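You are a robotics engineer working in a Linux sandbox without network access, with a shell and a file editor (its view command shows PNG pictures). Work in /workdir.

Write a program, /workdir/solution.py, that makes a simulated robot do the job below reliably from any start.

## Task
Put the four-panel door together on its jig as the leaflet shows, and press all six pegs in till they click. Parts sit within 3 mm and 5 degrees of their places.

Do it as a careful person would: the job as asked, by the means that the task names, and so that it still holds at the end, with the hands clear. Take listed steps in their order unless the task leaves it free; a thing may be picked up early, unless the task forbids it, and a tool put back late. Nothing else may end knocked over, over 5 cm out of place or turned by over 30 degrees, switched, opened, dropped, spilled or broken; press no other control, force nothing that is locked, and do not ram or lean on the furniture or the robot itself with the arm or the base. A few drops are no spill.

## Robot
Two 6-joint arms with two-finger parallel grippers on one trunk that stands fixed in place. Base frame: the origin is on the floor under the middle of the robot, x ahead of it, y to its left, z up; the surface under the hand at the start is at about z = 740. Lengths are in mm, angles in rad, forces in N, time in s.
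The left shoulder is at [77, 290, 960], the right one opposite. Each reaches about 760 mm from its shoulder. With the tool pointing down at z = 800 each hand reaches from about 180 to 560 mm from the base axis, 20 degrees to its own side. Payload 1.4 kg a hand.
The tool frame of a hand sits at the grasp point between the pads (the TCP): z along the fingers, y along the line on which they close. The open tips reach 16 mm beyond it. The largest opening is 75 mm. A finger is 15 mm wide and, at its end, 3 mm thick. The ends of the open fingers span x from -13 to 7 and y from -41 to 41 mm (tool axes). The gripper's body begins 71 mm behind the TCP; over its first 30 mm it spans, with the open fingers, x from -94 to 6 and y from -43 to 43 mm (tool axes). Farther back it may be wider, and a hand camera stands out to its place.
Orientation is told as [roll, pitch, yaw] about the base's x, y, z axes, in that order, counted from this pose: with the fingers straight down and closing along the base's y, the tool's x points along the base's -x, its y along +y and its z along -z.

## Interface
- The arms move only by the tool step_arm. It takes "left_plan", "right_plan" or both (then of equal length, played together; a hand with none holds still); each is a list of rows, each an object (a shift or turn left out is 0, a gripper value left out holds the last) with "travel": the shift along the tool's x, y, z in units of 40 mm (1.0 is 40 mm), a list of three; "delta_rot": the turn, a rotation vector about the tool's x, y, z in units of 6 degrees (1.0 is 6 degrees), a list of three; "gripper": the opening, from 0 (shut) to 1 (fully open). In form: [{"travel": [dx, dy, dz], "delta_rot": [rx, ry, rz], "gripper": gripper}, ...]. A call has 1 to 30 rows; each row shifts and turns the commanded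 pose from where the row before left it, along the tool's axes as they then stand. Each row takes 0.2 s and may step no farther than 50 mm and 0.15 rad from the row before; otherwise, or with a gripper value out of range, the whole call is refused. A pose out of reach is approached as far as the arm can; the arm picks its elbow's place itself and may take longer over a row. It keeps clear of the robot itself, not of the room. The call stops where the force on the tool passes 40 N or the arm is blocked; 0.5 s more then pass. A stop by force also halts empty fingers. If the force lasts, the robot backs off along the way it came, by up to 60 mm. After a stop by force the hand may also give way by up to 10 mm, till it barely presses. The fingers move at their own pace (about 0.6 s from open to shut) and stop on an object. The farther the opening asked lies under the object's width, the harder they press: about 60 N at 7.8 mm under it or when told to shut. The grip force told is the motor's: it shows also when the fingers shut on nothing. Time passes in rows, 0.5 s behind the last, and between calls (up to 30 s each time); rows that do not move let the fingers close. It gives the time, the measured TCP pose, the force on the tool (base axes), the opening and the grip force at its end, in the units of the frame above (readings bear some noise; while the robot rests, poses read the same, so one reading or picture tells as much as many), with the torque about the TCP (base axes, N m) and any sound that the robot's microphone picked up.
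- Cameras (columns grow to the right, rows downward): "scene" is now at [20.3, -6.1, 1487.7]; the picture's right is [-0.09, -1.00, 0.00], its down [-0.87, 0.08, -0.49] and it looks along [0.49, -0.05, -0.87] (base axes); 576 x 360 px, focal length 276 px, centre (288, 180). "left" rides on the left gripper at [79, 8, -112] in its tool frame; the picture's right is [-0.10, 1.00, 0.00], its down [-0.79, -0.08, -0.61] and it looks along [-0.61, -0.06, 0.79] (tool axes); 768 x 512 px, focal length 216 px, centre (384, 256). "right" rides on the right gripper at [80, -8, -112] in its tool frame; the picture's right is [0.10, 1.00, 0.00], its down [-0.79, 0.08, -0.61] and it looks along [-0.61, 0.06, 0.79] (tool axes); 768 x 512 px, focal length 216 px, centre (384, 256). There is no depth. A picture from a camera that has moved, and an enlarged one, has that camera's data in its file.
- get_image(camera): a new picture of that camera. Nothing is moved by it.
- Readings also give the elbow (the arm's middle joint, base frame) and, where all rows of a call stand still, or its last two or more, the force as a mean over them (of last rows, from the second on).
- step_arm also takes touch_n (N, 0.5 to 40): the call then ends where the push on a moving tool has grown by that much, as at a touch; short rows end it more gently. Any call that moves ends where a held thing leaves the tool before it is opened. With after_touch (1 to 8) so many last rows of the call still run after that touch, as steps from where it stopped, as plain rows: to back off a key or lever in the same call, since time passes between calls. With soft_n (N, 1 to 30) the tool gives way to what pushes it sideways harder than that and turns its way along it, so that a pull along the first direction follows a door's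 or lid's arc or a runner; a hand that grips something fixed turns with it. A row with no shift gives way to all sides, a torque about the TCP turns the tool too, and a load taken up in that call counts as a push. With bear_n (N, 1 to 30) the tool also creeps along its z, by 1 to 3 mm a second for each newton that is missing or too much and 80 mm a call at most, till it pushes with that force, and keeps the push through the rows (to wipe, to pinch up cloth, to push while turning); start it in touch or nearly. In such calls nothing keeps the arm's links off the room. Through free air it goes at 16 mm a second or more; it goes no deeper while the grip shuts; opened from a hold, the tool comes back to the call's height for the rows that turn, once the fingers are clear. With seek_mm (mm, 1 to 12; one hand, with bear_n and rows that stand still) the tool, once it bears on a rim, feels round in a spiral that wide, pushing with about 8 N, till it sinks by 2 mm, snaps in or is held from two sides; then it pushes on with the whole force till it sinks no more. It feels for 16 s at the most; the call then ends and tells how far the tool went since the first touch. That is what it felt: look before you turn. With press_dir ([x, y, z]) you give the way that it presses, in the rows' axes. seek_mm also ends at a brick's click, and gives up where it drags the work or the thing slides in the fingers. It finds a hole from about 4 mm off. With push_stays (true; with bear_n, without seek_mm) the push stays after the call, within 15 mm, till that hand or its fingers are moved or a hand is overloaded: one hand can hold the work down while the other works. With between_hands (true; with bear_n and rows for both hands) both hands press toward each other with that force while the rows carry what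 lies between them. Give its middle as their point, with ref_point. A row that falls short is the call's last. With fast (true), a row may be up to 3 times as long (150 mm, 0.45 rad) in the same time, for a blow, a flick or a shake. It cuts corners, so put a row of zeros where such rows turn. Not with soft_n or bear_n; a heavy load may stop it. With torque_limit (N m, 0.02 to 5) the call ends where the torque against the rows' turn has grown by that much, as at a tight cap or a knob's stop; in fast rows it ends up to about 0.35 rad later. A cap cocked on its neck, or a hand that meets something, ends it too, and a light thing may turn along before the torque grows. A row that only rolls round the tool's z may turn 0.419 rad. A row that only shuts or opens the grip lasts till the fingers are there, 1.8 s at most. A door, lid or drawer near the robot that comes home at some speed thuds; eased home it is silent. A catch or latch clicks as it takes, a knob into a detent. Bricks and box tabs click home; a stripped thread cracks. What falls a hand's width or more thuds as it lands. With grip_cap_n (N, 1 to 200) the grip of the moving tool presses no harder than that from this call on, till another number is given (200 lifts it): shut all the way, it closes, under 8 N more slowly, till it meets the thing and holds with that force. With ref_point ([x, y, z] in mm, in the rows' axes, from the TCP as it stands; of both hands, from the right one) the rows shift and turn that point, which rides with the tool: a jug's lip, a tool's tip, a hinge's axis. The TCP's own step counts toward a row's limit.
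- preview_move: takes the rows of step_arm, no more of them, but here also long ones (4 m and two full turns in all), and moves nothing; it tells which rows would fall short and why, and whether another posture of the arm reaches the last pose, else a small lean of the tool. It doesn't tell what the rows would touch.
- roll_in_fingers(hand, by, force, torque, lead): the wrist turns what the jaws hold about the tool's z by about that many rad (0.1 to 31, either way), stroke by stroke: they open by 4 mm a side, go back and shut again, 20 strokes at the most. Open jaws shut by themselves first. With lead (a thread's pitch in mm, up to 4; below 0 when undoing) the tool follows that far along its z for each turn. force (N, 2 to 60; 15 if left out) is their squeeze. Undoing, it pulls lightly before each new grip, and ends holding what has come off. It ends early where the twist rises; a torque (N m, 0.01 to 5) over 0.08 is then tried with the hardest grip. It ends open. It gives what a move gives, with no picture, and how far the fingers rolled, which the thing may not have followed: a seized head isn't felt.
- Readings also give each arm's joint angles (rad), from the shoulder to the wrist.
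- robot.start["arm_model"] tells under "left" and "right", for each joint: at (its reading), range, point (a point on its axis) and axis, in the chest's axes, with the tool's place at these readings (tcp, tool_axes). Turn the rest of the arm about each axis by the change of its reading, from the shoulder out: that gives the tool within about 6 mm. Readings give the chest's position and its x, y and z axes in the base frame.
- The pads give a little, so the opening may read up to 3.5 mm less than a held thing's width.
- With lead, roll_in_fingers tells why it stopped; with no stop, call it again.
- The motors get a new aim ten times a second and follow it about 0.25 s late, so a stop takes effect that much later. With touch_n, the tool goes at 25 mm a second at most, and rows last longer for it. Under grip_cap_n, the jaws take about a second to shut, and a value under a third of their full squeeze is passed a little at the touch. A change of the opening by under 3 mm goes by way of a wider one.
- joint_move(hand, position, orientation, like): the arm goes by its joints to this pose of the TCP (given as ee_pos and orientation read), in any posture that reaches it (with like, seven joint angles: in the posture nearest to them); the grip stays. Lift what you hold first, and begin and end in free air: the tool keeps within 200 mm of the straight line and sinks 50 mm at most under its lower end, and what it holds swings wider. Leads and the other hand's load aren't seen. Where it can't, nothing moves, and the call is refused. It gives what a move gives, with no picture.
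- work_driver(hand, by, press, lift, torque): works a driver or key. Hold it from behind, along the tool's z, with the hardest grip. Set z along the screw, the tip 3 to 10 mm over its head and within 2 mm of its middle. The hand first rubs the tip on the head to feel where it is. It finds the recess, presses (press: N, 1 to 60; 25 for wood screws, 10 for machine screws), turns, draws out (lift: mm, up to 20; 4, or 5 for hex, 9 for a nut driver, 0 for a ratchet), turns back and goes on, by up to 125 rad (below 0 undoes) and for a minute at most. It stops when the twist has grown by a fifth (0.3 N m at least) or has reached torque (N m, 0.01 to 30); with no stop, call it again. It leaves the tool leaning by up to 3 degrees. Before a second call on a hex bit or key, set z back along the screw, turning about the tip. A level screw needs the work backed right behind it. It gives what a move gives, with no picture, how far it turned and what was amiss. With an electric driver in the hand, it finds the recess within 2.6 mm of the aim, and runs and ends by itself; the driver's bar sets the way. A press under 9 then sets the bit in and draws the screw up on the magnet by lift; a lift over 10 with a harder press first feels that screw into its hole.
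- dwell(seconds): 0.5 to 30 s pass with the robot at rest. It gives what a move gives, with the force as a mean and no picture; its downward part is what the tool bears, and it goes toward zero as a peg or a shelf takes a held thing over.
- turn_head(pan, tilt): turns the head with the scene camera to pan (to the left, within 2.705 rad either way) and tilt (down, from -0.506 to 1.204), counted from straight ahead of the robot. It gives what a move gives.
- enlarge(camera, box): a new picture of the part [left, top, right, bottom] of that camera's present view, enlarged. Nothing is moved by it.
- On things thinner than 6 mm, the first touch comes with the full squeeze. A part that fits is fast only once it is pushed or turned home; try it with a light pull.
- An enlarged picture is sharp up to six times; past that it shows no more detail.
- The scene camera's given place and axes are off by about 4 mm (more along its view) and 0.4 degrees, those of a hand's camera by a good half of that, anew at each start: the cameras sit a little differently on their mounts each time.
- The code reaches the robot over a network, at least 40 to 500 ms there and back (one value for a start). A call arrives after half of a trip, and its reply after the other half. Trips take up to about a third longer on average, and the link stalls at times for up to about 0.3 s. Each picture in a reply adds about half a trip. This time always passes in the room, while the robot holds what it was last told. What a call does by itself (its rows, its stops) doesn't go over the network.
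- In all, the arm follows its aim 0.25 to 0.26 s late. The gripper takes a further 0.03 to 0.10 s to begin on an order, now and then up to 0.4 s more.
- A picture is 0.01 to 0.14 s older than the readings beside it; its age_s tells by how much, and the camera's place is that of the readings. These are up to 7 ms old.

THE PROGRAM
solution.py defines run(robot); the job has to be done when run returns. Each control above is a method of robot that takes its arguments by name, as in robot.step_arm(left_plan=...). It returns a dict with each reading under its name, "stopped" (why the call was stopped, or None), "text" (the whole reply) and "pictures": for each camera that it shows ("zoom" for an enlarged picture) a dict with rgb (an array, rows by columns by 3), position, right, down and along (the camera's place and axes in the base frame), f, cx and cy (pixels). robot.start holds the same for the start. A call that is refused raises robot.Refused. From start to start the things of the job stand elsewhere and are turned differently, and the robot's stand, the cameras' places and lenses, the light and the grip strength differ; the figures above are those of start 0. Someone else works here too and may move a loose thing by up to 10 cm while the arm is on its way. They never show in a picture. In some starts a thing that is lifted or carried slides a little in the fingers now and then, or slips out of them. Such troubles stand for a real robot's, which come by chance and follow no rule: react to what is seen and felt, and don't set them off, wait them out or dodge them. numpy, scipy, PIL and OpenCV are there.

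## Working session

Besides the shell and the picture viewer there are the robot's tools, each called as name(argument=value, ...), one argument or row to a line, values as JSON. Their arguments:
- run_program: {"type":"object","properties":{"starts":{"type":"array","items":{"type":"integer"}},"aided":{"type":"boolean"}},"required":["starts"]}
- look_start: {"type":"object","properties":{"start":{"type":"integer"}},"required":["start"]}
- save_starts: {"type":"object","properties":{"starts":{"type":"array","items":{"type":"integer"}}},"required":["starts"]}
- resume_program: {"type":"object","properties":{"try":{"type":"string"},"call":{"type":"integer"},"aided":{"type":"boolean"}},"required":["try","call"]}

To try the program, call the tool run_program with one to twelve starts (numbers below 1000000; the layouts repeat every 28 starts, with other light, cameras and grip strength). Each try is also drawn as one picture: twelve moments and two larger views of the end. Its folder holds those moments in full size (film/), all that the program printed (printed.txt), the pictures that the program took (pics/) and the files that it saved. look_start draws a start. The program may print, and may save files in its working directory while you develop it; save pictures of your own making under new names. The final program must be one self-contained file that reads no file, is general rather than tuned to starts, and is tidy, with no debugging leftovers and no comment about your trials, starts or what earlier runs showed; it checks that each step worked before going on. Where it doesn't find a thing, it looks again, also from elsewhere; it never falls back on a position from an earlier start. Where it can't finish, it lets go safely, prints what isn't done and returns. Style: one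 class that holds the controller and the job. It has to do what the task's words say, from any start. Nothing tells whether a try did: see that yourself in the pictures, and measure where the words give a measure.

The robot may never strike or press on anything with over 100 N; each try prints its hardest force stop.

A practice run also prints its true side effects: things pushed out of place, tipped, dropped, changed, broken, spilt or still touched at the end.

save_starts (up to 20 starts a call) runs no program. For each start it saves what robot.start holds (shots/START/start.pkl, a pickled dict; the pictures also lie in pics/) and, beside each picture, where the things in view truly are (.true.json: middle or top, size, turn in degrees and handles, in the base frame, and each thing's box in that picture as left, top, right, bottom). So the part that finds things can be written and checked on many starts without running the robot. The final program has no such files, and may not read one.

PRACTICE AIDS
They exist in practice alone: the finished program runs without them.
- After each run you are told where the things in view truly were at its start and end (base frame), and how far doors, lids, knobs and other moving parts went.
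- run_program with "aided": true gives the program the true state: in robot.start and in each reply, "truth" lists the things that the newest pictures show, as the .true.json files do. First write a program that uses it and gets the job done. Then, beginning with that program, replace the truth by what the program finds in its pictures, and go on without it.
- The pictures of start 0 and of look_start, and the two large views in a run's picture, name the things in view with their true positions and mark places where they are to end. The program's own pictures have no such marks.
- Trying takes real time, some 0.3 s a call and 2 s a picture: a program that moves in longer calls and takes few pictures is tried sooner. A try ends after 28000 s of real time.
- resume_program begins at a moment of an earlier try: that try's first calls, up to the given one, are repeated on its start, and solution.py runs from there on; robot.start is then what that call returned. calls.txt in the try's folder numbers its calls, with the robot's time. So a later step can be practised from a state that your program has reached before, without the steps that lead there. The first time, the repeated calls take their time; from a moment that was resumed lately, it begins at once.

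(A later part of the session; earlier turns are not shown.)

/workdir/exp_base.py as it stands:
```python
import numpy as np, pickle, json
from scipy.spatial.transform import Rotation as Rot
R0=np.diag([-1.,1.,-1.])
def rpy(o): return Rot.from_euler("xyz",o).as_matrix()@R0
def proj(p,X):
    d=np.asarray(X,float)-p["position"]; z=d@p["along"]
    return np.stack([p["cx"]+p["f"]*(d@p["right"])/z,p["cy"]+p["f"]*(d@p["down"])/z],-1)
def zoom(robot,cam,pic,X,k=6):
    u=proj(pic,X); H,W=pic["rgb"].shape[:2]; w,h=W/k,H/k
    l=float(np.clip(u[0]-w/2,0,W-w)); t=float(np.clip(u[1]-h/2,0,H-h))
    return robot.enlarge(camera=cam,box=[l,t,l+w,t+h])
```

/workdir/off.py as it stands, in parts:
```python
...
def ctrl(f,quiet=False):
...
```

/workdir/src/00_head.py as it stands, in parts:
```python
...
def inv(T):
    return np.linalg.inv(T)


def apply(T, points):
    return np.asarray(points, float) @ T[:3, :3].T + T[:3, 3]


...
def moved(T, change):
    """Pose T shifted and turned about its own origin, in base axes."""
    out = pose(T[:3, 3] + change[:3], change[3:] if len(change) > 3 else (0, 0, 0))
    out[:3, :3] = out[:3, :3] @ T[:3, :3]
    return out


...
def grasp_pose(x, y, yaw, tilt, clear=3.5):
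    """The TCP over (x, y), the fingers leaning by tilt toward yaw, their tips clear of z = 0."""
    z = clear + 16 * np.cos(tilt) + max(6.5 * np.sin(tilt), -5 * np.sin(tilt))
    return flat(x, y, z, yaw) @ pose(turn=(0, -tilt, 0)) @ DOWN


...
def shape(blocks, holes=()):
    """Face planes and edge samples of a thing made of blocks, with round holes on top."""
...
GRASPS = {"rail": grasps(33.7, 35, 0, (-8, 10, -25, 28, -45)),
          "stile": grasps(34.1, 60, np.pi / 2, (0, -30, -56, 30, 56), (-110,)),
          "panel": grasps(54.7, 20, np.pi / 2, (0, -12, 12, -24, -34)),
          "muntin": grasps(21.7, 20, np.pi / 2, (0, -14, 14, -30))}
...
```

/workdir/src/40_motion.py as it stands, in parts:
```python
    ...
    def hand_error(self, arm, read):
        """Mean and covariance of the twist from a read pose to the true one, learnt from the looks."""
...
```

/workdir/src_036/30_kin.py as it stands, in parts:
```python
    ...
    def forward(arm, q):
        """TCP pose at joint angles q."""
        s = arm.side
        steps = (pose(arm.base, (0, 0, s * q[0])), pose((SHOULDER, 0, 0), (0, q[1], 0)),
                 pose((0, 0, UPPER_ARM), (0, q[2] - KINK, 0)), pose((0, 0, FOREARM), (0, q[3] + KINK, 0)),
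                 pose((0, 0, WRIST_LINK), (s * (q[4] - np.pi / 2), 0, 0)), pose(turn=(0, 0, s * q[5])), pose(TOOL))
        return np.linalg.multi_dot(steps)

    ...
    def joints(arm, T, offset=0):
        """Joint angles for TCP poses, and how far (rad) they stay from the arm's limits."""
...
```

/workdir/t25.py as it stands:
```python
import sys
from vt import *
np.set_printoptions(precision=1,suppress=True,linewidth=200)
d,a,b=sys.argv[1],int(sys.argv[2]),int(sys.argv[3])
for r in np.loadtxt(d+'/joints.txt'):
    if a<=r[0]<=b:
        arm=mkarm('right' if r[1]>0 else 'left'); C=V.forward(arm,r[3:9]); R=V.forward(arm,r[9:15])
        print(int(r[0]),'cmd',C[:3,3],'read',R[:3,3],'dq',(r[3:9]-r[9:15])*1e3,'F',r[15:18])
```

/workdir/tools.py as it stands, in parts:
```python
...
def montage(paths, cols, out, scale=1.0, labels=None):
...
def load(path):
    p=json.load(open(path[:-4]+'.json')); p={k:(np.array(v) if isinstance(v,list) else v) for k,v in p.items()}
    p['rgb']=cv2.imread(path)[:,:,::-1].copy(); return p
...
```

```bash
cd /workdir && grep -E "^\[(43[0-9]|44[0-9]|45[0-9]|46[0-9]|47[0-4]|640|653)\] look" runs/038_start168/log.txt | cut -c1-200; ls runs/038_start168 | grep -E "^m0(4[0-9][0-9]|6[45])|^v0(44|46|640)" | tr '\n' ' '; sed -n 1,40p tools.py
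```

```text
[438] look right ok [-0.3  0.4  0.9] [ 0.1 -0.1 -0.1] ji:268/279 ra:81/82 pe:49/49 pe:47/47 pe:47/47 pe:36/47 pe:36/45 pe:10/45 ra:91/101 ra:101/102 mu:43/55 pa:48/49 ra:87/91 st*:6/10
[440] look right ok [-0.1  0.3 -0.6] [-0.   0.2 -0. ] ji:372/382 ra:71/75 pe:46/49 pe:44/49 pe:45/48 pe:27/47 ra:89/105 ra:57/57 mu:60/66 pa:24/25 ra:85/91 st*:22/26
[454] look right ok [-0.1  0.9 -0.2] [-0.3 -0.2 -0.2] ji:112/174 ra:36/49 pe:28/45 pe:29/45 ra:57/78 mu:25/25 pa:18/24 ra:38/55 st*:22/26 pa:34/85
[458] look right ok [ 0.4  0.7 -0.1] [-0.1 -0.1  0.1] ji:101/167 ra:37/46 pe:25/45 pe:23/37 ra:52/75 mu:26/26 pa:18/26 ra:31/55 st:68/77 pa:44/79
[460] look right ok [-0.7 -0.1  0.9] [ 0.3 -0.1  0. ] ji:174/333 ra:13/14 pe:3/16 mu:93/94
[462] look right ok [-0.7  0.4  0.5] [-0.2 -0.  -0.2] ji:63/141 ra:26/32 pe:2/28 mu:78/80
[468] look right FAIL [-0.5  0.2 -0.2] [-0.2  0.2  0.1] ji:18/69 ra:18/23 pe:8/32 mu:18/19
[470] look right FAIL [-1.8 -0.  -1.5] [-0.1  0.1  0.4] ji:10/10 mu*:17/18
[474] look right ok [-0.4 -1.3 -3. ] [-0.3  0.   0.3] ji:14/14 mu:80/82
[640] look right ok [0.2 0.6 0.9] [-0.1 -0.2 -0.3] ji:314/367 ra:49/50 pe:37/47 pe:35/47 pe:11/45 ra:44/44 mu:23/23 pa:7/25 pa:21/21 ra:16/16 mu:21/42 pa:13/14 pa:3/12
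[653] look right ok [-0.2  0.3  1.5] [-0.1 -0.1 -0.1] ji:315/367 ra:52/53 pe:38/49 pe:42/47 pe:10/45 ra:46/47 mu:23/23 pa:8/26 pa:21/22 ra:18/18 mu:23/42 pa:15/16 pa:3/15
m0420.jpg m0436.jpg m0452.jpg m0651.jpg v0440_0.jpg v0460_0.jpg v0462_0.jpg v0468_0.jpg v0640_0.jpg import numpy as np, cv2, json, glob, os
def montage(paths, cols, out, scale=1.0, labels=None):
    ims=[cv2.imread(p) if isinstance(p,str) else p for p in paths]
    ims=[cv2.resize(i,None,fx=scale,fy=scale,interpolation=cv2.INTER_AREA if scale<1 else cv2.INTER_CUBIC) for i in ims]
    h=max(i.shape[0] for i in ims); w=max(i.shape[1] for i in ims)
    rows=(len(ims)+cols-1)//cols
    M=np.zeros((rows*h,cols*w,3),np.uint8)
    for k,i in enumerate(ims):
        r,c=divmod(k,cols); M[r*h:r*h+i.shape[0],c*w:c*w+i.shape[1]]=i
        if labels: cv2.putText(M,str(labels[k]),(c*w+4,r*h+16),0,0.55,(0,255,255),2)
    cv2.imwrite(out,M)
def load(path):
    p=json.load(open(path[:-4]+'.json')); p={k:(np.array(v) if isinstance(v,list) else v) for k,v in p.items()}
    p['rgb']=cv2.imread(path)[:,:,::-1].copy(); return p
def proj(p,X):
    d=np.asarray(X,float)-p["position"]; z=d@p["along"]
    return np.stack([p["cx"]+p["f"]*(d@p["right"])/z,p["cy"]+p["f"]*(d@p["down"])/z],-1)
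def back(p,u,z):
    u=np.asarray(u,float)
    d=p['along']+((u[...,0:1]-p['cx'])*p['right']+(u[...,1:2]-p['cy'])*p['down'])/p['f']
    return p['position']+d*((z-p['position'][2])/d[...,2:3])
def ortho(p,z,x0,x1,y0,y1,s=4,grid=10,gain=1.5):
    ys=np.arange(y1,y0,-1/s); xs=np.arange(x1,x0,-1/s)
    X,Y=np.meshgrid(xs,ys,indexing='ij'); u=proj(p,np.stack([X,Y,np.full_like(X,z)],-1)).astype(np.float32)-0.5
    im=cv2.remap(p['rgb'][:,:,::-1].copy(),u[...,0],u[...,1],cv2.INTER_CUBIC)
    im=np.clip(im*gain,0,255).astype(np.uint8)
    for x in range(int(np.ceil(x0/grid))*grid,int(x1),grid):
        r=int(round((x1-x)*s)); cv2.putText(im,str(x),(0,r),0,.35,(0,255,255),1)
        for y in range(int(np.ceil(y0/grid))*grid,int(y1),grid):
            c=int(round((y1-y)*s)); cv2.circle(im,(c,r),1,(255,255,0),-1)
    for y in range(int(np.ceil(y0/grid))*grid,int(y1),grid*2):
        c=int(round((y1-y)*s)); cv2.putText(im,str(y),(c-8,10),0,.35,(0,255,255),1)
    return im
import pickle
from exp_base import rpy
def camT(p):
    T=np.eye(4); T[:3,:3]=np.stack([p['right'],p['down'],p['along']],1); T[:3,3]=p['position']; return T
def mount(start,h):
    d=pickle.load(open(f'shots/{start}/start.pkl','rb')); T=np.eye(4); T[:3,:3]=rpy(d[h+'_orientation']); T[:3,3]=d[h+'_ee_pos']
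    return np.linalg.inv(T)@camT(d['pictures'][h])
```

```bash
cd /workdir && for s in 168 171; do echo == $s; grep -E "\] (look right|stroke |route|SETB)" runs/038_start$s/log.txt | awk -F'pe:' '{ if (NF>3) {printf "%s", substr($1,1,6); for(i=2;i<=NF;i++) printf " %s", substr($i,1,5); print ""} else if ($0 !~ /look/) print substr($0,1,110)}' | head -64; done | cut -c1-110
```

```text
== 168
[25] l 47/49 47/47 47/47 45/45 25/31
[27] l 47/47 41/42 42/44 30/39 19/33 36/37
[33] route ('rail', -55.7, 112.0) 2.333333333333333 left [478.4 341.2] [ 8.  -0.  20.7] [-0.3  0.  -1. ] False
[59] route None 6.666666666666666 left [534.9 275. ] [-8.   0.  20.7] [ 0.3  0.  -1. ] (array([300.,   0.]), n
[72] route ('rail', -55.7, -112.0) 2.333333333333333 right [301.7  -0.3] [ 8.  -0.  20.7] [-0.3  0.  -1. ] Fal
[84] l 42/49 41/47 43/45 39/45 27/36
[86] l 44/48 45/47 45/45 43/45 19/24
[89] l 41/50 42/47 44/47 45/45 44/45
[93] l 24/31 42/49 46/47 45/45 38/45
[99] route ('rail', -55.7, 0) 2.413333333333333 left [522.4 480.3] [ 8.  -0.  20.8] [-0.4  0.  -0.9] False
[110] SETBACK the rail slipped out of the left hand
[126] route ('rail', -55.7, 0) 2.413333333333333 left [523.2 480.2] [ 8.  -0.  20.8] [-0.4  0.  -0.9] False
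[147] route ('panel', -22.7, -56) 2.333333333333333 right [ 297.5 -334.1] [ 0.   0.  20.7] [-0.  -0.3 -1. ] Fa
[150]  19/45 24/45 16/43
[175] route ('panel', -22.7, 56) 2.413333333333333 right [ 592.  -355.4] [ 0.   0.  20.8] [-0.  -0.4 -0.9] Fal
[202] route ('muntin', -55.7, -56) 2.333333333333333 right [ 449.8 -275.8] [ 0.   0.  20.7] [-0.  -0.3 -1. ] F
[204]  34/51 46/49 47/47 46/47 41/44 43/43
[206]  37/49 42/47 44/47 40/45 27/40 38/38
[212]  36/49 43/47 43/45 38/42 25/29 32/34
[230] stroke 11.5 [648.7  15.6 665.5  -2.9] 42 6 1.62
[246] stroke 18.2 [719.7 -97.4 717.8 -72.4] 4 7 1.42
[262] stroke 18.0 [715.1 -90.6 705.2 -67.6] 23 7 1.63
[278] stroke 20.2 [660.4  29.9 670.3   6.9] 23 7 1.59
[294] stroke 23.0 [716.9 -91.3 715.  -66.4] 4 7 1.4
[310] stroke 22.5 [664.1  30.6 674.    7.6] 23 7 1.65
[326] stroke 25.3 [677.7  16.4 694.5  -2.1] 42 7 1.58
[342] stroke 29.5 [ 721.6 -119.1  719.7  -94.2] 4 7 1.26
[358] SETBACK the muntin can't be pushed within reach
[366] route None 7.175506386171851 right [498.6 197.1] [  -0.  -110.    19.3] [ 0.   0.7 -0.7] False
[371] SETBACK the stile isn't where it was
[383] route None 10.215548129267365 left [479.1 265. ] [ 0.   0.  20.7] [ 0.   0.3 -1. ] (array([300., -40.]),
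[399] route None 5.882214795934033 right [298.1 -40.6] [  0.  110.   19.3] [-0.  -0.7 -0.7] False
[405]  29/44 23/44 15/19
[420] stroke 4.2 [753.   15.4 697.6 -91.1] 9 2 1.37
[422]  47/49 47/47 47/47 47/47 42/45 39/45
[424]  36/50 45/49 47/47
[436] stroke 3.2 [ 734.7  -74.6  679.3 -181. ] 9 4 1.63
[438]  49/49 47/47 47/47 36/47 36/45 10/45
[440]  46/49 44/49 45/48 27/47
[458] route None 10.443902840830816 right [ 706.8 -196.6] [ 0.  14.  19.3] [-0.  -0.7 -0.7] (array([340., 280.
[474] route ('muntin', -55.7, 56) 2.333333333333333 left [340.3 280.6] [ 0.   0.  20.7] [-0.  -0.3 -1. ] False
[503] route ('panel', -88.7, -56) 4.968907168369568 right [ 224.4 -222.1] [ 0.   0.  20.2] [ 0.   0.2 -1. ] Fa
[531] stroke 2.0 [ 618.9 -459.4  670.4 -513.9] -21 6 1.33
[547] route ('panel', -88.7, 56) 3.2281752682244447 right [ 612.6 -518. ] [ 0.   0.  20.4] [-0.  -0.6 -0.8] Fa
[573]  43/49 44/47 45/47 46/46 45/45 36/45
[580]  40/49 45/47 43/47 46/46 45/45 37/45
[582]  42/49 47/47 44/46
[587]  41/49 40/47 44/47 46/46 44/45 37/45
[587] route None 8.666666666666666 right [297.7 -40.1] [ 0.   0.  20.7] [-0.  -0.3 -1. ] (array([ 300., -280.]
[604] route ('stile', -127.7, 0) 4.333333333333333 right [ 302.1 -283. ] [ 0.  30.  20.7] [ 0.   0.3 -1. ] Fal
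[607]  41/45 40/45 40/45 39/45 44/45 11/45
[609]  31/45 32/45 29/45 32/45 40/45 11/45
[615]  30/45 36/45 30/45 36/45 42/45 8/29 
[638]  40/49 43/47 44/47 45/45 45/45 34/45
[640]  37/47 35/47 11/45
[640] SETBACK the peg isn't where it was
[653]  38/49 42/47 10/45
[653] SETBACK the peg isn't where it was
[666]  37/49 38/47 15/45
[666] SETBACK the peg isn't where it was
[679]  41/49 38/47 11/45
[679] SETBACK the peg isn't where it was
[692]  37/49 41/47 10/45
[692] SETBACK the peg isn't where it was
== 171
[31] l 44/49 47/47 47/47 44/45 39/45 38/40
[33] l 47/47 44/45 35/36 32/42 19/34 37/37
[39] route ('rail', -55.7, 112.0) 2.333333333333333 left [581.6 277.8] [-8.   0.  20.7] [ 0.3  0.  -1. ] False
[65] route ('rail', -55.7, 0) 2.413333333333333 left [382.6 417.8] [ 8.  -0.  20.8] [-0.4  0.  -0.9] False
[88] route None 9.351714947840623 left [342.3 342.5] [-8.   0.  20.7] [ 0.3  0.  -1. ] (array([300.,   0.]), n
[101] route ('rail', -55.7, -112.0) 4.950943296920359 left [299.7  -0.6] [-25.    0.   19.9] [ 0.6  0.  -0.8] 
[122] route ('panel', -22.7, -56) 2.333333333333333 right [ 297.7 -323.6] [ 0.   0.  20.7] [-0.  -0.3 -1. ] Fa
[148] route ('panel', -22.7, 56) 2.437954152718055 right [ 523.6 -375.1] [ 0.   0.  20.8] [-0.  -0.4 -0.9] Fal
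[150]  35/45 38/43 34/43 30/43
[152]  30/43 29/43 31/43
[172] route ('muntin', -55.7, -56) 2.333333333333333 right [ 318.2 -159. ] [ 0.   0.  20.7] [-0.  -0.3 -1. ] F
[174]  44/47 41/47 46/47 43/47 32/47 41/46
[176]  45/47 43/45 41/45 43/45 33/45 42/45
[179]  45/45 40/45 40/45 42/45 42/45 11/14
[196] route None 10.215548129267365 left [402.3 205.5] [ 0.   0.  20.7] [-0.  -0.3 -1. ] (array([300.,   0.]),
[213] route None 5.882214795934033 right [298.4  -3.3] [  -0.  -110.    19.3] [ 0.   0.7 -0.7] False
[230] stroke 4.9 [762.9 -97.7 688.5 -87.9] 46 2 1.46
[232]  41/47 44/47 41/45 42/45 44/45 0/19 
[234]  7/13  41/49 39/49 38/47 45/47 43/47
[246] stroke 3.0 [667.4  29.7 689.1 -88.3] 46 5 1.42
[248]  46/49 42/49 43/47 42/47 39/47 15/47
[250]  30/31 39/51 43/49 23/49
[262] stroke 3.1 [667.7  31.1 689.4 -86.9] 46 4 1.45
[264]  48/49 40/47 47/47 46/47 40/47 29/47
[266]  39/51 43/49 19/49
[278] stroke 3.0 [667.5  30.4 689.2 -87.7] 46 4 1.47
[280]  49/49 40/47 46/47 46/47 42/47 21/47
[282]  46/51 44/49 20/49
[294] stroke 3.1 [667.3  30.1 689.1 -88. ] 46 4 1.49
[296]  47/49 43/47 47/47 46/47 39/47 21/47
[298]  34/51 35/49 15/49
[310] stroke 3.1 [667.3  31.1 689.  -86.9] 46 4 1.5
[312]  47/49 42/47 47/47 46/47 41/47 25/47
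[314]  41/51 36/49 17/49
[326] stroke 3.1 [667.3  30.8 689.  -87.2] 46 4 1.5
[328]  48/49 42/47 47/47 46/47 41/47 30/47
[330]  39/51 34/49 20/49
[342] stroke 3.1 [667.5  31.1 689.2 -86.9] 46 4 1.48
[344]  44/49 40/47 46/47 46/47 40/47 26/47
[346]  44/51 43/49 18/49
[358] stroke 3.1 [667.6  30.3 689.3 -87.7] 46 4 1.47
[360]  47/49 40/47 46/47 46/47 41/47 24/47
[362]  36/51 36/49 21/49
[374] stroke 3.1 [667.4  31.6 689.1 -86.4] 46 4 1.49
[376]  48/49 42/47 47/47 44/47 45/47 25/47
[378]  40/51 36/49 19/49
[390] stroke 3.0 [667.3  30.2 689.  -87.8] 46 4 1.5
[392]  48/49 43/47 46/47 45/47 40/47 25/47
[394]  45/51 43/49 23/49
[406] stroke 3.1 [667.3  31.5 689.  -86.5] 46 4 1.5
[408]  47/49 42/47 46/47 45/47 41/47 23/47
[410]  41/51 43/49 19/49
[422] stroke 3.0 [667.   30.7 688.7 -87.4] 46 4 1.53
[424]  47/49 43/47 46/47 46/47 40/47 25/47
[426]  14/16 43/51 40/49 19/49
[438] stroke 3.0 [667.3  30.  689.  -88. ] 46 4 1.5
[440]  47/49 44/47 46/47 46/47 40/47 28/47
[442]  42/51 40/49 25/49
[454] stroke 3.1 [667.4  31.  689.1 -87.1] 46 4 1.48
[456]  47/49 43/47 46/47 46/47 42/47 25/47
[458]  39/51 41/49 25/49
[470] stroke 3.0 [667.1  31.3 688.9 -86.7] 46 4 1.51
[472]  48/49 43/47 46/47 46/47 42/47 22/47
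[474]  9/10  43/51 41/49 20/49
```

```bash
cd /workdir && python3 - <<'E'
from tools import *
ims=[cv2.imread('runs/038_start168/v0640_0.jpg'),cv2.imread('runs/038_start168/v0440_0.jpg')]
montage(ims,2,'/tmp/a.png')
E
```

```text
(no output)
```

View /tmp/a.png

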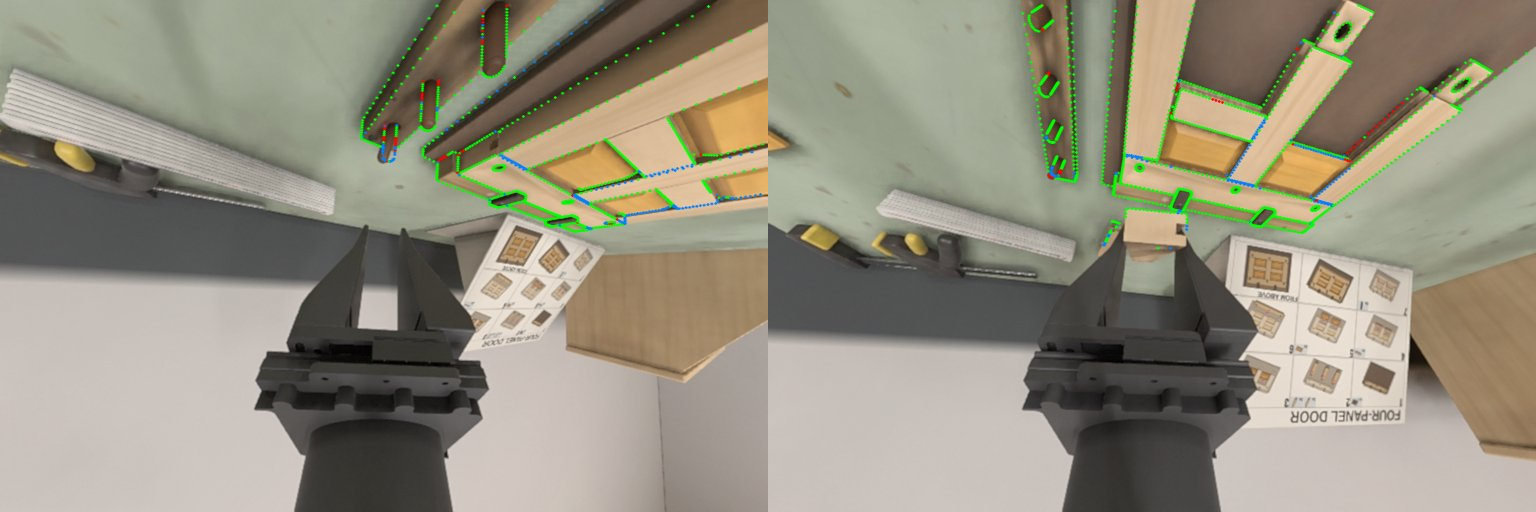

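```bash
cd /workdir && grep -v -E "found |checkpoint|cpu " runs/038_start171/log.txt | sed -n '/^\[213\]/,/^\[296\]/p' | cut -c1-190 | grep -v "look left" | sed 's/ pe:[0-9/]*//g; s/ ra:[0-9/]*//g; s/ pa:[0-9/]*//g'; grep -E "stroke|SETB|route|chart" runs/038_start171/log.txt | sed -n '/^\[470\]/,$p' | cut -c1-130; python3 t25.py runs/038_start171 230 240
```

```text
[213] route None 5.882214795934033 right [298.4  -3.3] [  -0.  -110.    19.3] [ 0.   0.7 -0.7] False
[216] look right ok [ 0.3 -1.9 -0.3] [-0.1  0.1  0.1] ji:276/358 st:145/162 mu:41/41
[218] look right ok [-0.2  0.8  0.8] [-0.1  0.1  0. ] ji:111/170 st:66/76 mu:34/35
[221] look right ok [-0.  -0.2 -0.1] [ 0.  -0.1 -0.1] ji:66/109 st:32/33
[230] stroked [701.1 -65. ] 23 [0. 0.] 0
[230] stroke 4.9 [762.9 -97.7 688.5 -87.9] 46 2 1.46
[232] look right ok [-1.2 -2.   0.8] [ 0.1 -0.1 -0.1] ji:398/510 st*:22/33
[234] look right ok [-2.1  0.1  1.3] [-0.1 -0.1 -0.1] ji:391/489 st*:25/33 mu:18/18 mu:20/20
[235] lowered [-10.2  -0.2  -4.1  -0.1   2.8  -0.2]
[236] pushed [11.6 -7.9 -3.2 -0.9 -2.7 -1.1]
[246] stroked [670.3 -44.3] 165 [3.5 5.7] 2
[246] stroke 3.0 [667.4  29.7 689.1 -88.3] 46 5 1.42
[248] look right ok [0.4 0.2 0.4] [ 0.1  0.  -0. ] ji:193/248 st*:16/25 mu:14/14 mu:3/20
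[250] look right ok [-0.3  0.4 -0.1] [-0.1  0.1  0. ] ji:206/232 st*:19/25 mu:26/29 mu:52/52
[251] lowered [-0.7  0.1  3.5  0.  -0.1  0.1]
[252] pushed [-6.8 -1.3 -3.6 -0.2  1.6 -0. ]
[262] stroked [670.7 -43.2] 165 [ -3.  104.2] 26
[262] stroke 3.1 [667.7  31.1 689.4 -86.9] 46 4 1.45
[264] look right ok [-0.2  0.3  0.7] [-0.2 -0.  -0. ] ji:134/191 st*:17/25 mu:14/14 mu:13/25
[266] look right ok [ 0.8  0.5 -0.4] [-0.   0.1  0. ] ji:223/237 st*:19/26 mu:33/34 mu:52/53
[267] lowered [ 0.1 -0.3  3.2  0.1 -0.5  0.1]
[268] pushed [-8.4 -0.9 -6.6 -0.2  1.8 -0.4]
[278] stroked [670.4 -43.7] 165 [ -3.6 102.4] 26
[278] stroke 3.0 [667.5  30.4 689.2 -87.7] 46 4 1.47
[280] look right ok [-0.4  0.4  0.2] [-0.1  0.1 -0. ] ji:133/188 st*:15/23 mu:14/14 mu:11/23
[282] look right ok [ 0.2  0.7 -0.1] [ 0.  0. -0.] ji:228/243 st*:21/25 mu:30/32 mu:51/51
[283] lowered [-0.1  1.2  5.   0.2 -0.2  0.1]
[284] pushed [-8.6 -2.  -5.2 -0.3  1.8 -0.4]
[294] stroked [670.2 -43.8] 165 [ -3.6 103. ] 25
[294] stroke 3.1 [667.3  30.1 689.1 -88. ] 46 4 1.49
[296] look right ok [0.1 0.  0.3] [-0.1  0.  -0.1] ji:130/191 st*:18/25 mu:15/15 mu:5/19
[470] stroked [670.2 -43.3] 165 [ -3.6 102.9] 26
[470] stroke 3.0 [667.1  31.3 688.9 -86.7] 46 4 1.51
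[483] chart right False 6.1
[483] chart left True 10.1
[483] chart right True 7.2
[483] stroke 9.0 [ 649.2  -28.6  654.3 -103.5] 4 7 1.56
[499] stroked [675.6 -55. ] 175 [ 0.6 -5.3] 3
[499] stroke 8.3 [710.7 -92.1 665.7 -90.2] 23 7 1.59
[515] stroked [645.1 -46.8] 164 [-16.3   6.7] 7
[515] stroke 13.2 [ 627.9 -101.3  644.4  -82.5] 23 5 1.4
[531] stroked [652. -34.] 170 [ 0.6 -0.1] 0
[531] stroke 14.2 [625.7 -83.4 642.2 -64.7] 23 5 1.51
[547] stroked [664.6 -23.8] 1 [ 5.2 -0.9] 7
[547] stroke 17.0 [641.2 -50.3 657.8 -31.5] 23 6 1.56
[563] stroked [669.3 -23.1] 6 [-3.4 -6. ] 3
[563] stroke 19.5 [663.1 -81.2 661.5 -56.2] 4 6 1.43
[579] stroked [670.5 -22.7] 6 [  0.4 -10.7] 2
[579] stroke 18.2 [645.8 -16.1 667.5  -3.8] 4 7 1.59
[595] stroked [680.2 -22.1] -1 [-2.8 -6.1] 1
[595] stroke 16.7 [656.6   4.5 678.4  16.9] 4 7 1.59
[611] stroked [690.  -22.5] 167 [ 2.  -5.2] -2
[611] stroke 15.9 [698.4 -78.2 688.7 -55.2] 23 7 1.59
[627] stroked [691.4 -22.1] 167 [ 4.2 -7.8] 6
[627] stroke 16.4 [699.8 -77.8 690.1 -54.7] 23 7 1.59
[643] stroked [688.9 -20.2] 164 [ 0.4 -6.4] 2
[643] stroke 17.7 [681.6 -77.5 671.9 -54.4] 23 6 1.56
[659] stroked [687.3 -18. ] 163 [ -0.6 -10.1] 5
[659] stroke 16.2 [694.9 -74.  685.2 -50.9] 23 7 1.59
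[675] stroked [684.5  -8.4] 159 [-0.8  1.8] 1
[675] stroke 18.9 [659.5  -7.  676.2 -25.6] 42 6 1.62
[691] stroked [698.2 -10.6] 172 [4.1 8.2] 6
[691] stroke 29.2 [694.6 -67.7 684.9 -44.6] 23 7 1.59
[707] stroked [700.1 -10.2] 172 [  3.4 -13.2] 6
[707] stroke 29.9 [710.2 -67.  700.5 -44. ] 23 7 1.63
[723] stroked [694.1   8.2] 166 [-2.9  5.6] -3
[723] SETBACK the muntin can't be pushed within reach
[731] chart left False 30.0
[731] chart left True 9.9
[731] chart right True 7.8
[731] route None 5.882214795934033 right [300.6  -0.7] [  -0.  -110.    19.3] [ 0.   0.7 -0.7] False
[749] stroked [694.1   8.2] 166 [0. 0.] 0
[749] stroke 5.3 [684.4  79.3 717.9 -35.9] 52 2 1.64
[765] stroked [742.5 -47.3] 148 [32.4 42.3] 9
[765] stroke 4.6 [769.1  30.9 767.  -14. ] 33 1 1.06
[781] stroked [743.4 -69.4] 142 [6.1 9. ] 2
[781] stroke 4.4 [793.3   3.1 765.8 -66.7] 14 1 1.06
[797] stroked [ 730.1 -118.6] 133 [13.6  5.6] -2
[797] stroke 3.9 [ 803.   -59.3  754.3 -116.4] -4 0 1.46
[813] stroked [ 701.9 -164.7] 119 [ 9.2 -0.5] -15
[813] stroke 3.4 [ 773.9 -112.3  744.7 -146.5] -4 1 1.06
[829] stroked [ 689.9 -190. ] 107 [ 8.6 -3.5] -10
[829] stroke 4.6 [ 704.9 -222.3  680.2 -184.7] 33 6 1.55
[845] stroked [ 669.3 -160.3] 123 [-1.5 -0.8] 21
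[851] route ('muntin', -55.7, 56) 4.942124364502581 right [ 669.3 -160.3] [ 0.  14.  20.4] [-0.  -0.6 -0.8] False
[857] SETBACK the fingers missed the muntin
[868] route ('muntin', -55.7, 56) 4.46188528262899 right [ 663.2 -161.8] [ 0.  14.  20.4] [-0.  -0.6 -0.8] False
[895] route ('panel', -88.7, 56) 2.6533333333333324 right [ 623.3 -255.2] [ 0.   0.  20.7] [-0.  -0.5 -0.9] False
[937] SETBACK the panel doesn't go in between the rails
[955] route ('panel', -88.7, -56) 2.333333333333333 right [ 291.  -191.6] [ 0.   0.  20.7] [ 0.   0.3 -1. ] False
[990] route ('panel', -88.7, 56) 3.1870371435421614 right [ 609.8 -498.2] [ 0.   0.  20.4] [-0.  -0.6 -0.8] False
[1032] SETBACK the panel doesn't go in between the rails
[1050] route ('panel', -88.7, 56) 2.437954152718055 right [ 310.8 -191.6] [ 0.   0.  20.8] [ 0.   0.4 -0.9] False
[1094] SETBACK the panel doesn't go in between the rails
231 cmd [ 518.6 -357.1  895. ] read [ 518.  -358.4  899.5] dq [  2.6  -1.5  21.  -24.9  -0.8   1.3] F [-0.2 -0.1  0. ]
233 cmd [ 608.2 -256.   863.4] read [ 607.3 -258.7  871.4] dq [  4.5 -25.6  83.8 -69.7   0.7   9.3] F [ 0.7 -0.6 -0.5]
235 cmd [ 611.4 -261.   834.6] read [ 606.1 -260.7  829.2] dq [ -3.9 -36.5  56.4 -51.7  -9.5   4.1] F [-0.7 -0.3 -1. ]
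236 cmd [ 545.2 -246.8  839.4] read [ 552.9 -256.5  828.5] dq [ 14.2 -26.9   1.2  39.8 -17.7   5.9] F [ 1.1  0.1 -0.3]
237 cmd [ 457.8 -351.8  896. ] read [ 455.5 -352.7  886.2] dq [ -4.5 -27.6   5.   -6.9 -19.   -1.3] F [ 2.3 -0.6 -0.4]
238 cmd [ 308.4 -494.9  832.7] read [ 308.2 -496.6  830.7] dq [ -6.5  -8.1   8.5  -6.4 -20.3   2.6] F [-0.2  1.1  0.2]
```

```bash
cd /workdir && python3 - <<'E'
from tools import *
import os
d='runs/038_start171/'
ms=sorted(f for f in os.listdir(d) if f.startswith('m0'))
print(ms[:8])
ims=[cv2.imread(d+m)[40:300,300:640] for m in ms[1:5]]
ims=[cv2.resize(i,None,fx=1.13,fy=1.13) for i in ims]
montage(ims,4,'/tmp/a.png',1,ms[1:5])
ims=[cv2.imread(d+f'v0{n}_0.jpg')[:400,190:574] for n in (232,234,248,250)]
montage(ims,4,'/tmp/b.png')
a,b=cv2.imread('/tmp/a.png'),cv2.imread('/tmp/b.png'); cv2.imwrite('/tmp/a.png',np.vstack([a[:,:1536],b[:,:a.shape[1]]]))
E
```

```text
['m0024.jpg', 'm0230.jpg', 'm0246.jpg', 'm0262.jpg', 'm0278.jpg', 'm0294.jpg', 'm0310.jpg', 'm0326.jpg']
```

View /tmp/a.png

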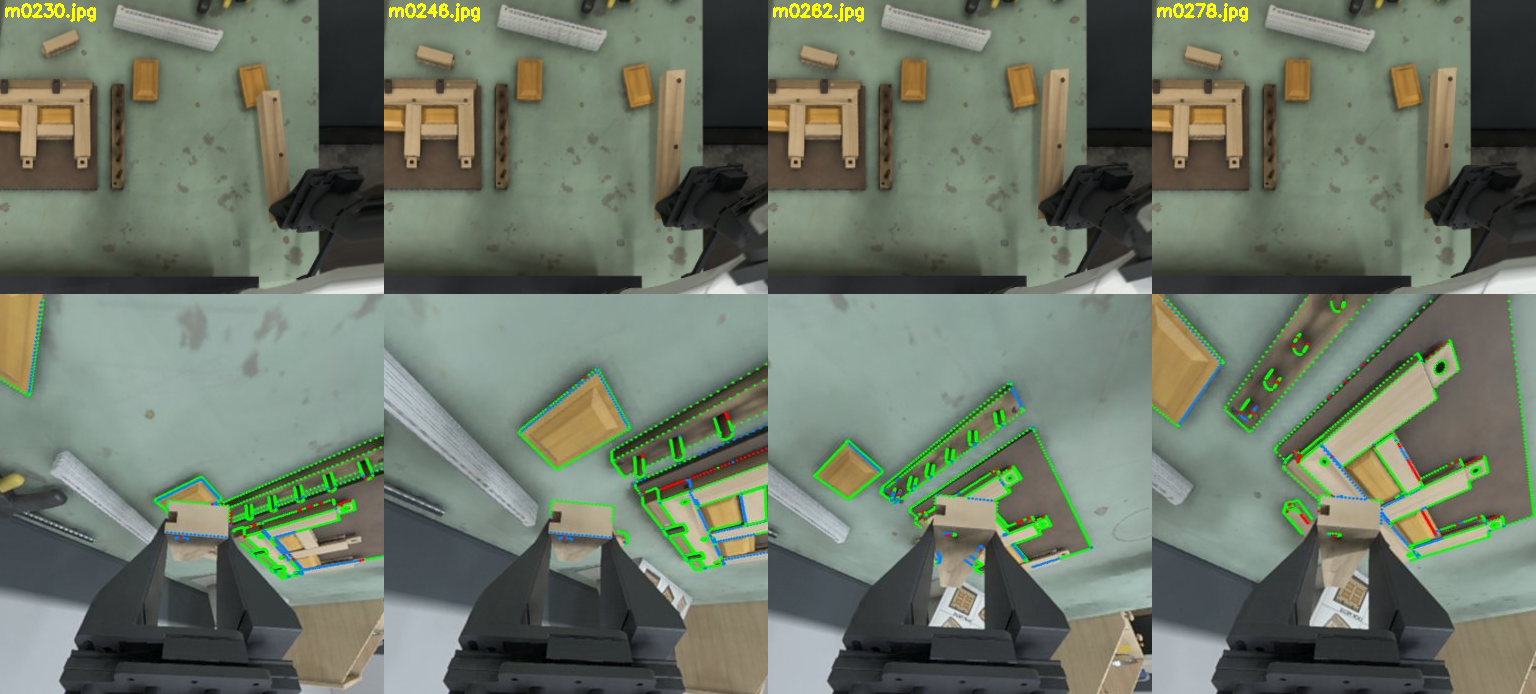

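```bash
cd /workdir && cat > t37.py <<'E'
from off import *
import os
for run,n0,n1,cps in (('runs/038_start168',424,429,'07'),('runs/038_start171',234,239,'07')):
    fs=sorted(f for f in os.listdir(run) if f.startswith('cp_')); 
    f=[f for f in fs if pickle.load(open(run+'/'+f,'rb'))[0]>n1][0]
    c=ctrl(run+'/'+f); arm=c.arms['right']; print(run,f,len(arm.looks))
    J=np.loadtxt(run+'/joints.txt'); g=inv(grasp_pose(0,-110,np.pi/2,.8)); 
    ways=GRASPS['stile']; g=inv(ways.poses[ways.rakes][0])
    for r in J:
        if n0<=r[0]<=n1:
            R=c.forward(arm,r[9:15]); e=c.hand_error(arm,R)[0]; T=moved(R,e)
            tip=lambda T:apply(T@g,[(17,129,0),(-17,129,0)]).mean(0)
            print(int(r[0]),'read',R[:3,3],'err',e*(1,1,1,57,57,57),'tip read',tip(R),'tip true',tip(T))
E
python3 t37.py; python3 t25.py runs/038_start168 421 429
```

```text
runs/038_start168 cp_08.pkl 59
425 read [549.5  -4.6 848.4] err [ -8.  -11.6 -10.5  -3.2   3.4   1.1] tip read [772.7  37.5 771.7] tip true [758.9  25.4 745.8]
426 read [ 497.7 -115.3  848.5] err [-7.9 -9.1 -9.1 -2.5  3.7  1.2] tip read [721.4 -74.  772.8] tip true [707.3 -82.3 747.7]
427 read [ 349.5 -125.9  895.6] err [ -6.  -12.2  -6.5  -3.1   3.2   1.2] tip read [568.5 -85.6 806.6] tip true [556.3 -98.3 785.9]
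428 read [ 296.2 -510.6  843.9] err [ 1.2  9.1 -8.7  2.8  3.   1.3] tip read [ 535.  -494.3  829.2] tip true [ 534.6 -478.8  808.9]
runs/038_start171 cp_08.pkl 116
235 read [ 606.1 -260.7  829.4] err [-3.6  1.8  2.4  0.1 -2.5 -1. ] tip read [743.7 -99.6 717.1] tip true [747.6 -99.9 726.2]
236 read [ 552.9 -256.5  828.7] err [-2.7  1.4  5.4  0.3 -3.  -1.1] tip read [702.1 -98.7 727.1] tip true [707.4 -99.7 741.2]
237 read [ 455.5 -352.7  886.4] err [-2.6 -1.6  5.4 -0.4 -2.9 -1.1] tip read [ 597.5 -191.1  780.4] tip true [ 603.1 -196.3  792.1]
238 read [ 308.2 -496.6  830.9] err [-8.7 -6.9  7.6 -1.8 -2.  -0.9] tip read [ 544.9 -470.4  802.8] tip true [ 537.4 -481.7  817.9]
421 cmd [395.3 -18.4 912.1] read [394.6 -25.3 900.4] dq [ 13.4 -11.8 -24.   13.7   9.6  14.8] F [-0.9 -0.9 -1. ]
423 cmd [543.6  -7.  872.8] read [542.  -13.9 867.8] dq [  6.7  -1.  -11.7  -8.   -6.8   5. ] F [1.7 1.8 0.1]
425 cmd [540.6   1.8 847.5] read [549.4  -4.7 848.4] dq [17.4  1.6 -6.1 24.7 -0.8  6. ] F [ 1.3 -0.2  0.4]
426 cmd [ 492.  -113.3  859.1] read [ 497.6 -115.4  848.5] dq [  6.4 -35.6  12.1  18.3  -3.9  11. ] F [ 2.   1.2 -0.2]
427 cmd [ 351.5 -118.2  908.9] read [ 349.4 -126.   895.6] dq [ 18.2 -34.4  -4.7  -9.    9.1  17.9] F [ 0.6  0.3 -0.5]
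428 cmd [ 299.4 -506.3  850.3] read [ 296.1 -510.7  843.9] dq [ -0.2 -29.1  24.5 -27.9 -34.3   4.6] F [ 0.2 -0.7 -0.5]
```

```bash
cd /workdir && grep -v -E "found |checkpoint|cpu |look " runs/038_start171/log.txt | sed -n '/^\[868\]/,$p' | cut -c1-170; grep -v -E "found |checkpoint|cpu |look " runs/038_start173/log.txt | sed -n '/^\[28[0-9]\]/,/^\[38/p' | cut -c1-170
```

```text
[868] route ('muntin', -55.7, 56) 4.46188528262899 right [ 663.2 -161.8] [ 0.  14.  20.4] [-0.  -0.6 -0.8] False
[882] play [-133.3    5.2    8. ] [-133.2  121.2    8. ] 5.851438303207331
[885] between mu(-123.9 65.0 9.1 | -0.4 0.9 0.2) ra(-57.3 2.5 8.0 | 0.0 0.0 -1.9) ra(-56.5 117.2 8.0 | 0.0 0.0 -4.3)
[887] entered mu(-99.8 60.9 9.8 | -0.0 2.9 0.6) ra(-57.2 1.1 8.0 | 0.0 0.0 -0.5) ra(-58.8 119.1 8.0 | 0.0 0.0 -5.8)
[889] push right [-0.   0.6 -0.8] 1.949295916591148
[895] pushed mu(-56.1 56.0 8.0 | 0.0 0.0 -1.4) ra(-56.3 -113.1 8.0 | 0.0 0.0 0.8) ra(-56.6 1.5 8.0 | 0.0 0.0 -0.6) ra(-57.5 117.4 8.0 | 0.0 0.0 -4.2)
[895] ===== panel
[895] route ('panel', -88.7, 56) 2.6533333333333324 right [ 623.3 -255.2] [ 0.   0.  20.7] [-0.  -0.5 -0.9] False
[907] play [-132.5    1.8    8. ] [-133.6  121.9    8. ] 9.84944313891954
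[910] between pa(-140.2 67.0 14.3 | 0.5 -0.3 0.1) ra(-56.6 0.8 8.0 | 0.0 0.0 -0.5) ra(-57.3 117.2 8.0 | 0.0 0.0 -3.8)
[912] entered pa(-139.9 68.0 15.9 | 0.5 5.2 1.6) ra(-56.6 1.0 8.0 | 0.0 0.0 -0.6) ra(-57.0 116.9 8.0 | 0.0 0.0 -3.5)
[915] play [-132.7    1.8    8. ] [-134.1  121.8    8. ] 9.815476278290689
[918] between pa(-139.9 68.0 14.1 | -0.1 -0.7 0.3) ra(-56.7 0.8 8.0 | 0.0 0.0 -0.6) ra(-57.4 117.1 8.0 | 0.0 0.0 -3.6)
[920] entered pa(-139.7 68.6 15.7 | 1.0 5.0 2.3) ra(-56.7 0.8 8.0 | 0.0 0.0 -0.6) ra(-57.0 116.8 8.0 | 0.0 0.0 -3.5)
[923] play [-132.7    2.     8. ] [-134.2  120.9    8. ] 8.784597299112562
[926] between pa(-139.8 66.3 14.6 | -0.1 -0.5 0.1) ra(-56.7 0.8 8.0 | 0.0 0.0 -0.6) ra(-57.2 116.7 8.0 | 0.0 0.0 -3.3)
[928] entered pa(-138.9 64.2 16.2 | 0.3 5.4 1.9) ra(-56.7 1.0 8.0 | 0.0 0.0 -0.6) ra(-56.9 115.8 8.0 | 0.0 0.0 -2.5)
[931] play [-132.6    1.7    8. ] [-133.   118.2    8. ] 6.2916111455964625
[934] between pa(-139.3 68.6 13.6 | 0.8 -0.8 0.0) ra(-56.6 0.9 8.0 | 0.0 0.0 -0.7) ra(-57.1 116.1 8.0 | 0.0 0.0 -2.7)
[936] entered pa(-138.9 67.3 12.9 | -0.3 4.7 1.9) ra(-56.7 1.0 8.0 | 0.0 0.0 -0.7) ra(-56.8 116.2 8.0 | 0.0 0.0 -2.9)
[937] SETBACK the panel doesn't go in between the rails
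[938] SLID panel [ 2.1 -1.8 -3.6 -0.6 -2.3 -1.3]
[940] withdrawn pa(-166.7 57.1 15.4 | 3.6 -1.8 0.8) None
[955] route ('panel', -88.7, -56) 2.333333333333333 right [ 291.  -191.6] [ 0.   0.  20.7] [ 0.   0.3 -1. ] False
[969] play [-132.8    1.4    8. ] [-133.  -115.3    8. ] 6.525573468499729
[972] between pa(-138.1 -51.4 14.6 | 0.4 -0.2 0.6) ra(-56.6 1.8 8.0 | 0.0 0.0 -1.0) ra(-56.5 -113.7 8.0 | 0.0 0.0 0.8)
[974] entered pa(-137.9 -54.3 13.0 | -0.6 5.6 1.4) ra(-56.7 0.7 8.0 | 0.0 0.0 0.0) ra(-56.6 -113.9 8.0 | 0.0 0.0 0.9)
[977] play [-133.1   -1.1    8. ] [-132.9 -115.5    8. ] 4.217430563640349
[980] between pa(-129.7 -50.6 10.1 | 0.5 -1.9 -0.4) ra(-57.5 6.0 8.0 | 0.0 0.0 -4.5) ra(-56.4 -113.4 8.0 | 0.0 0.0 0.9)
[982] entered pa(-105.5 -55.5 9.7 | 0.0 -0.5 0.3) ra(-57.1 2.2 8.0 | 0.0 0.0 -1.2) ra(-56.6 -114.3 8.0 | 0.0 0.0 1.7)
[984] push right [-0.   0.2 -1. ] 1.1666666666666665
[990] pushed pa(-88.0 -51.5 8.0 | 0.0 0.0 0.3) ra(-56.6 -113.4 8.0 | 0.0 0.0 1.3) ra(-56.9 2.2 8.0 | 0.0 0.0 -1.2) ra(-57.0 116.5 8.0 | 0.0 0.0 -3.1)
[990] ===== panel
[990] route ('panel', -88.7, 56) 3.1870371435421614 right [ 609.8 -498.2] [ 0.   0.  20.4] [-0.  -0.6 -0.8] False
[1002] play [-132.8    2.2    8. ] [-132.7  118.3    8. ] 5.964311521844678
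[1005] between pa(-140.2 65.9 14.1 | 0.3 0.1 0.1) ra(-56.9 1.0 8.0 | 0.0 0.0 -0.7) ra(-55.7 116.6 8.0 | 0.0 0.0 -3.0)
[1007] SLID panel [ 1.4 -0.8 -1.9 -0.5 -1.8 -1.2]
[1007] entered pa(-138.8 64.4 14.6 | 2.5 5.7 3.3) ra(-57.0 1.0 8.0 | 0.0 0.0 -0.7) ra(-55.4 116.6 8.0 | 0.0 0.0 -3.1)
[1010] play [-132.6    1.9    8. ] [-132.4  121.9    8. ] 9.774030018781175
[1013] between pa(-140.3 69.4 14.1 | 0.5 -0.4 0.1) ra(-56.8 0.9 8.0 | 0.0 0.0 -0.8) ra(-57.4 117.7 8.0 | 0.0 0.0 -3.8)
[1015] entered pa(-139.5 68.4 15.6 | 1.7 5.9 2.4) ra(-57.0 1.0 8.0 | 0.0 0.0 -0.9) ra(-57.8 117.5 8.0 | 0.0 0.0 -3.7)
[1018] play [-132.7    1.4    8. ] [-133.6  121.7    8. ] 10.015390801991273
[1021] between pa(-140.2 67.3 14.3 | -0.2 -0.2 0.1) ra(-56.8 0.8 8.0 | 0.0 0.0 -0.8) ra(-57.7 117.3 8.0 | 0.0 0.0 -3.5)
[1023] entered pa(-139.6 66.4 16.4 | 0.3 5.6 1.8) ra(-57.0 0.8 8.0 | 0.0 0.0 -0.8) ra(-57.2 116.8 8.0 | 0.0 0.0 -3.0)
[1026] play [-132.6    1.9    8. ] [-133.6  120.     8. ] 7.8650989852367985
[1029] between pa(-140.2 69.2 13.6 | 0.8 -0.2 0.0) ra(-56.8 0.9 8.0 | 0.0 0.0 -0.9) ra(-57.8 117.4 8.0 | 0.0 0.0 -3.6)
[1031] SLID panel [ 3.  -1.5 -3.  -1.  -2.  -1.5]
[1031] entered pa(-138.1 64.5 13.4 | 2.4 5.5 3.7) ra(-57.0 1.0 8.0 | 0.0 0.0 -0.9) ra(-56.9 117.3 8.0 | 0.0 0.0 -3.5)
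[1032] SETBACK the panel doesn't go in between the rails
[1035] withdrawn pa(-166.8 67.4 15.0 | 1.8 -0.4 -0.3) None
[1037] SLID panel [-1.2  1.9  2.1  1.7 -0.7  0.2]
[1050] route ('panel', -88.7, 56) 2.437954152718055 right [ 310.8 -191.6] [ 0.   0.  20.8] [ 0.   0.4 -0.9] False
[1064] play [-132.9    1.9    8. ] [-134.   121.6    8. ] 9.456489735379279
[1067] between pa(-139.5 66.0 14.5 | 0.4 0.2 0.2) ra(-56.7 0.8 8.0 | 0.0 0.0 -0.9) ra(-57.1 117.2 8.0 | 0.0 0.0 -3.5)
[1069] entered pa(-138.2 63.8 16.4 | 1.7 6.0 2.6) ra(-56.8 1.1 8.0 | 0.0 0.0 -1.0) ra(-56.8 116.8 8.0 | 0.0 0.0 -3.2)
[1072] play [-132.9    2.3    8. ] [-133.2  121.1    8. ] 8.664118459035294
[1075] between pa(-139.0 67.9 14.7 | 0.5 0.2 0.2) ra(-56.7 1.1 8.0 | 0.0 0.0 -1.0) ra(-57.0 116.7 8.0 | 0.0 0.0 -3.1)
[1077] entered pa(-137.6 62.9 14.0 | 0.1 5.4 3.0) ra(-56.7 1.3 8.0 | 0.0 0.0 -1.1) ra(-56.5 115.0 8.0 | 0.0 0.0 -1.9)
[1080] play [-132.7    2.6    8. ] [-133.3  117.7    8. ] 4.872374012831514
[1083] between pa(-137.7 62.7 14.1 | -0.3 0.4 0.8) ra(-56.6 1.3 8.0 | 0.0 0.0 -1.1) ra(-56.4 114.4 8.0 | 0.0 0.0 -1.3)
[1085] entered pa(-137.4 60.2 14.0 | -1.0 5.3 1.8) ra(-56.7 1.1 8.0 | 0.0 0.0 -0.9) ra(-56.3 113.0 8.0 | 0.0 0.0 -0.2)
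[1088] play [-132.7    2.6    8. ] [-132.8  113.4    8. ] 0.6173717940903174
[1091] between pa(-138.3 66.1 13.7 | 0.4 0.0 0.3) ra(-56.6 1.2 8.0 | 0.0 0.0 -1.2) ra(-56.1 114.5 8.0 | 0.0 0.0 -1.6)
[1093] entered pa(-137.0 62.6 14.9 | 0.0 5.2 2.3) ra(-56.7 1.4 8.0 | 0.0 0.0 -1.1) ra(-56.0 113.6 8.0 | 0.0 0.0 -0.8)
[1094] SETBACK the panel doesn't go in between the rails
[1095] SLID panel [-0.2 -0.8 -2.5 -0.6 -1.4  0.5]
[1097] withdrawn pa(-164.2 70.1 22.6 | 3.2 -1.8 -1.1) None
[284] lowered [-0.8  0.9 -0.2  0.5 -0.1  0.1]
[285] pushed [ 5.3  4.6 -2.5  0.9 -1.   0.7]
[295] stroked [ 638.3 -229. ] 127 [-4.4 19.5] -3
[301] route ('panel', -88.7, 56) 3.4654367154634587 right [ 638.3 -229. ] [ 0.   0.  20.4] [-0.  -0.6 -0.8] False
[312] play [-132.8    6.1    8. ] [-132.4  120.     8. ] 3.7211756375095604
[315] between pa(-158.1 67.2 8.4 | 0.7 2.0 0.9) ra(-56.7 2.9 8.0 | 0.0 0.0 -2.2) ra(-55.6 116.7 8.0 | 0.0 0.0 -3.9)
[318] play [-132.9    6.     8. ] [-132.1  123.2    8. ] 7.004944125130081
[321] between pa(-159.1 69.5 8.2 | 0.1 2.0 1.4) ra(-56.6 2.8 8.0 | 0.0 0.0 -2.2) ra(-55.6 117.6 8.0 | 0.0 0.0 -4.5)
[324] play [-133.     5.9    8. ] [-132.   123.6    8. ] 7.555863166253246
[327] between pa(-157.8 68.8 8.1 | 0.1 1.8 1.5) ra(-56.8 2.8 8.0 | 0.0 0.0 -2.2) ra(-55.9 117.9 8.0 | 0.0 0.0 -4.8)
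[330] play [-132.9    5.8    8. ] [-132.9  123.     8. ] 7.013718543257028
[333] between pa(-159.1 70.8 7.9 | 0.4 1.7 1.4) ra(-56.7 2.8 8.0 | 0.0 0.0 -2.3) ra(-56.1 117.9 8.0 | 0.0 0.0 -4.8)
[334] SETBACK the panel doesn't go in between the rails
[337] withdrawn pa(-167.9 64.7 7.6 | 0.2 -0.6 -0.6) None
[353] route ('panel', -88.7, 56) 2.333333333333333 left [341.8 200.9] [ 0.   0.  20.7] [ 0.   0.3 -1. ] False
[365] play [-133.4    4.7    8. ] [-133.8  122.     8. ] 7.0790067575943
[368] between pa(-147.6 62.5 8.9 | -0.0 0.4 0.0) ra(-57.3 1.8 8.0 | 0.0 0.0 -1.7) ra(-57.2 116.7 8.0 | 0.0 0.0 -4.0)
[370] entered pa(-116.2 59.8 9.0 | -0.2 -0.0 -0.4) ra(-56.9 1.4 8.0 | 0.0 0.0 -1.3) ra(-57.5 116.2 8.0 | 0.0 0.0 -3.6)
[372] push left [-0.  -0.2 -1. ] 1.1666666666666665
[378] pushed pa(-88.8 50.4 8.0 | 0.0 0.0 -1.1) ra(-55.8 -112.2 8.0 | 0.0 0.0 -0.2) ra(-56.6 1.3 8.0 | 0.0 0.0 -1.4) ra(-57.5 116.3 8.0 | 0.0 0.0 -3.6)
[378] ===== stile
[380] splay 1 5.482646695831733 ra(-56.6 -112.9 8.0 | 0.0 0.0 0.3) ra(-57.3 2.1 8.0 | 0.0 0.0 -1.9) ra(-58.0 116.9 8.0 | 0.0 0.0 -3.9)
```

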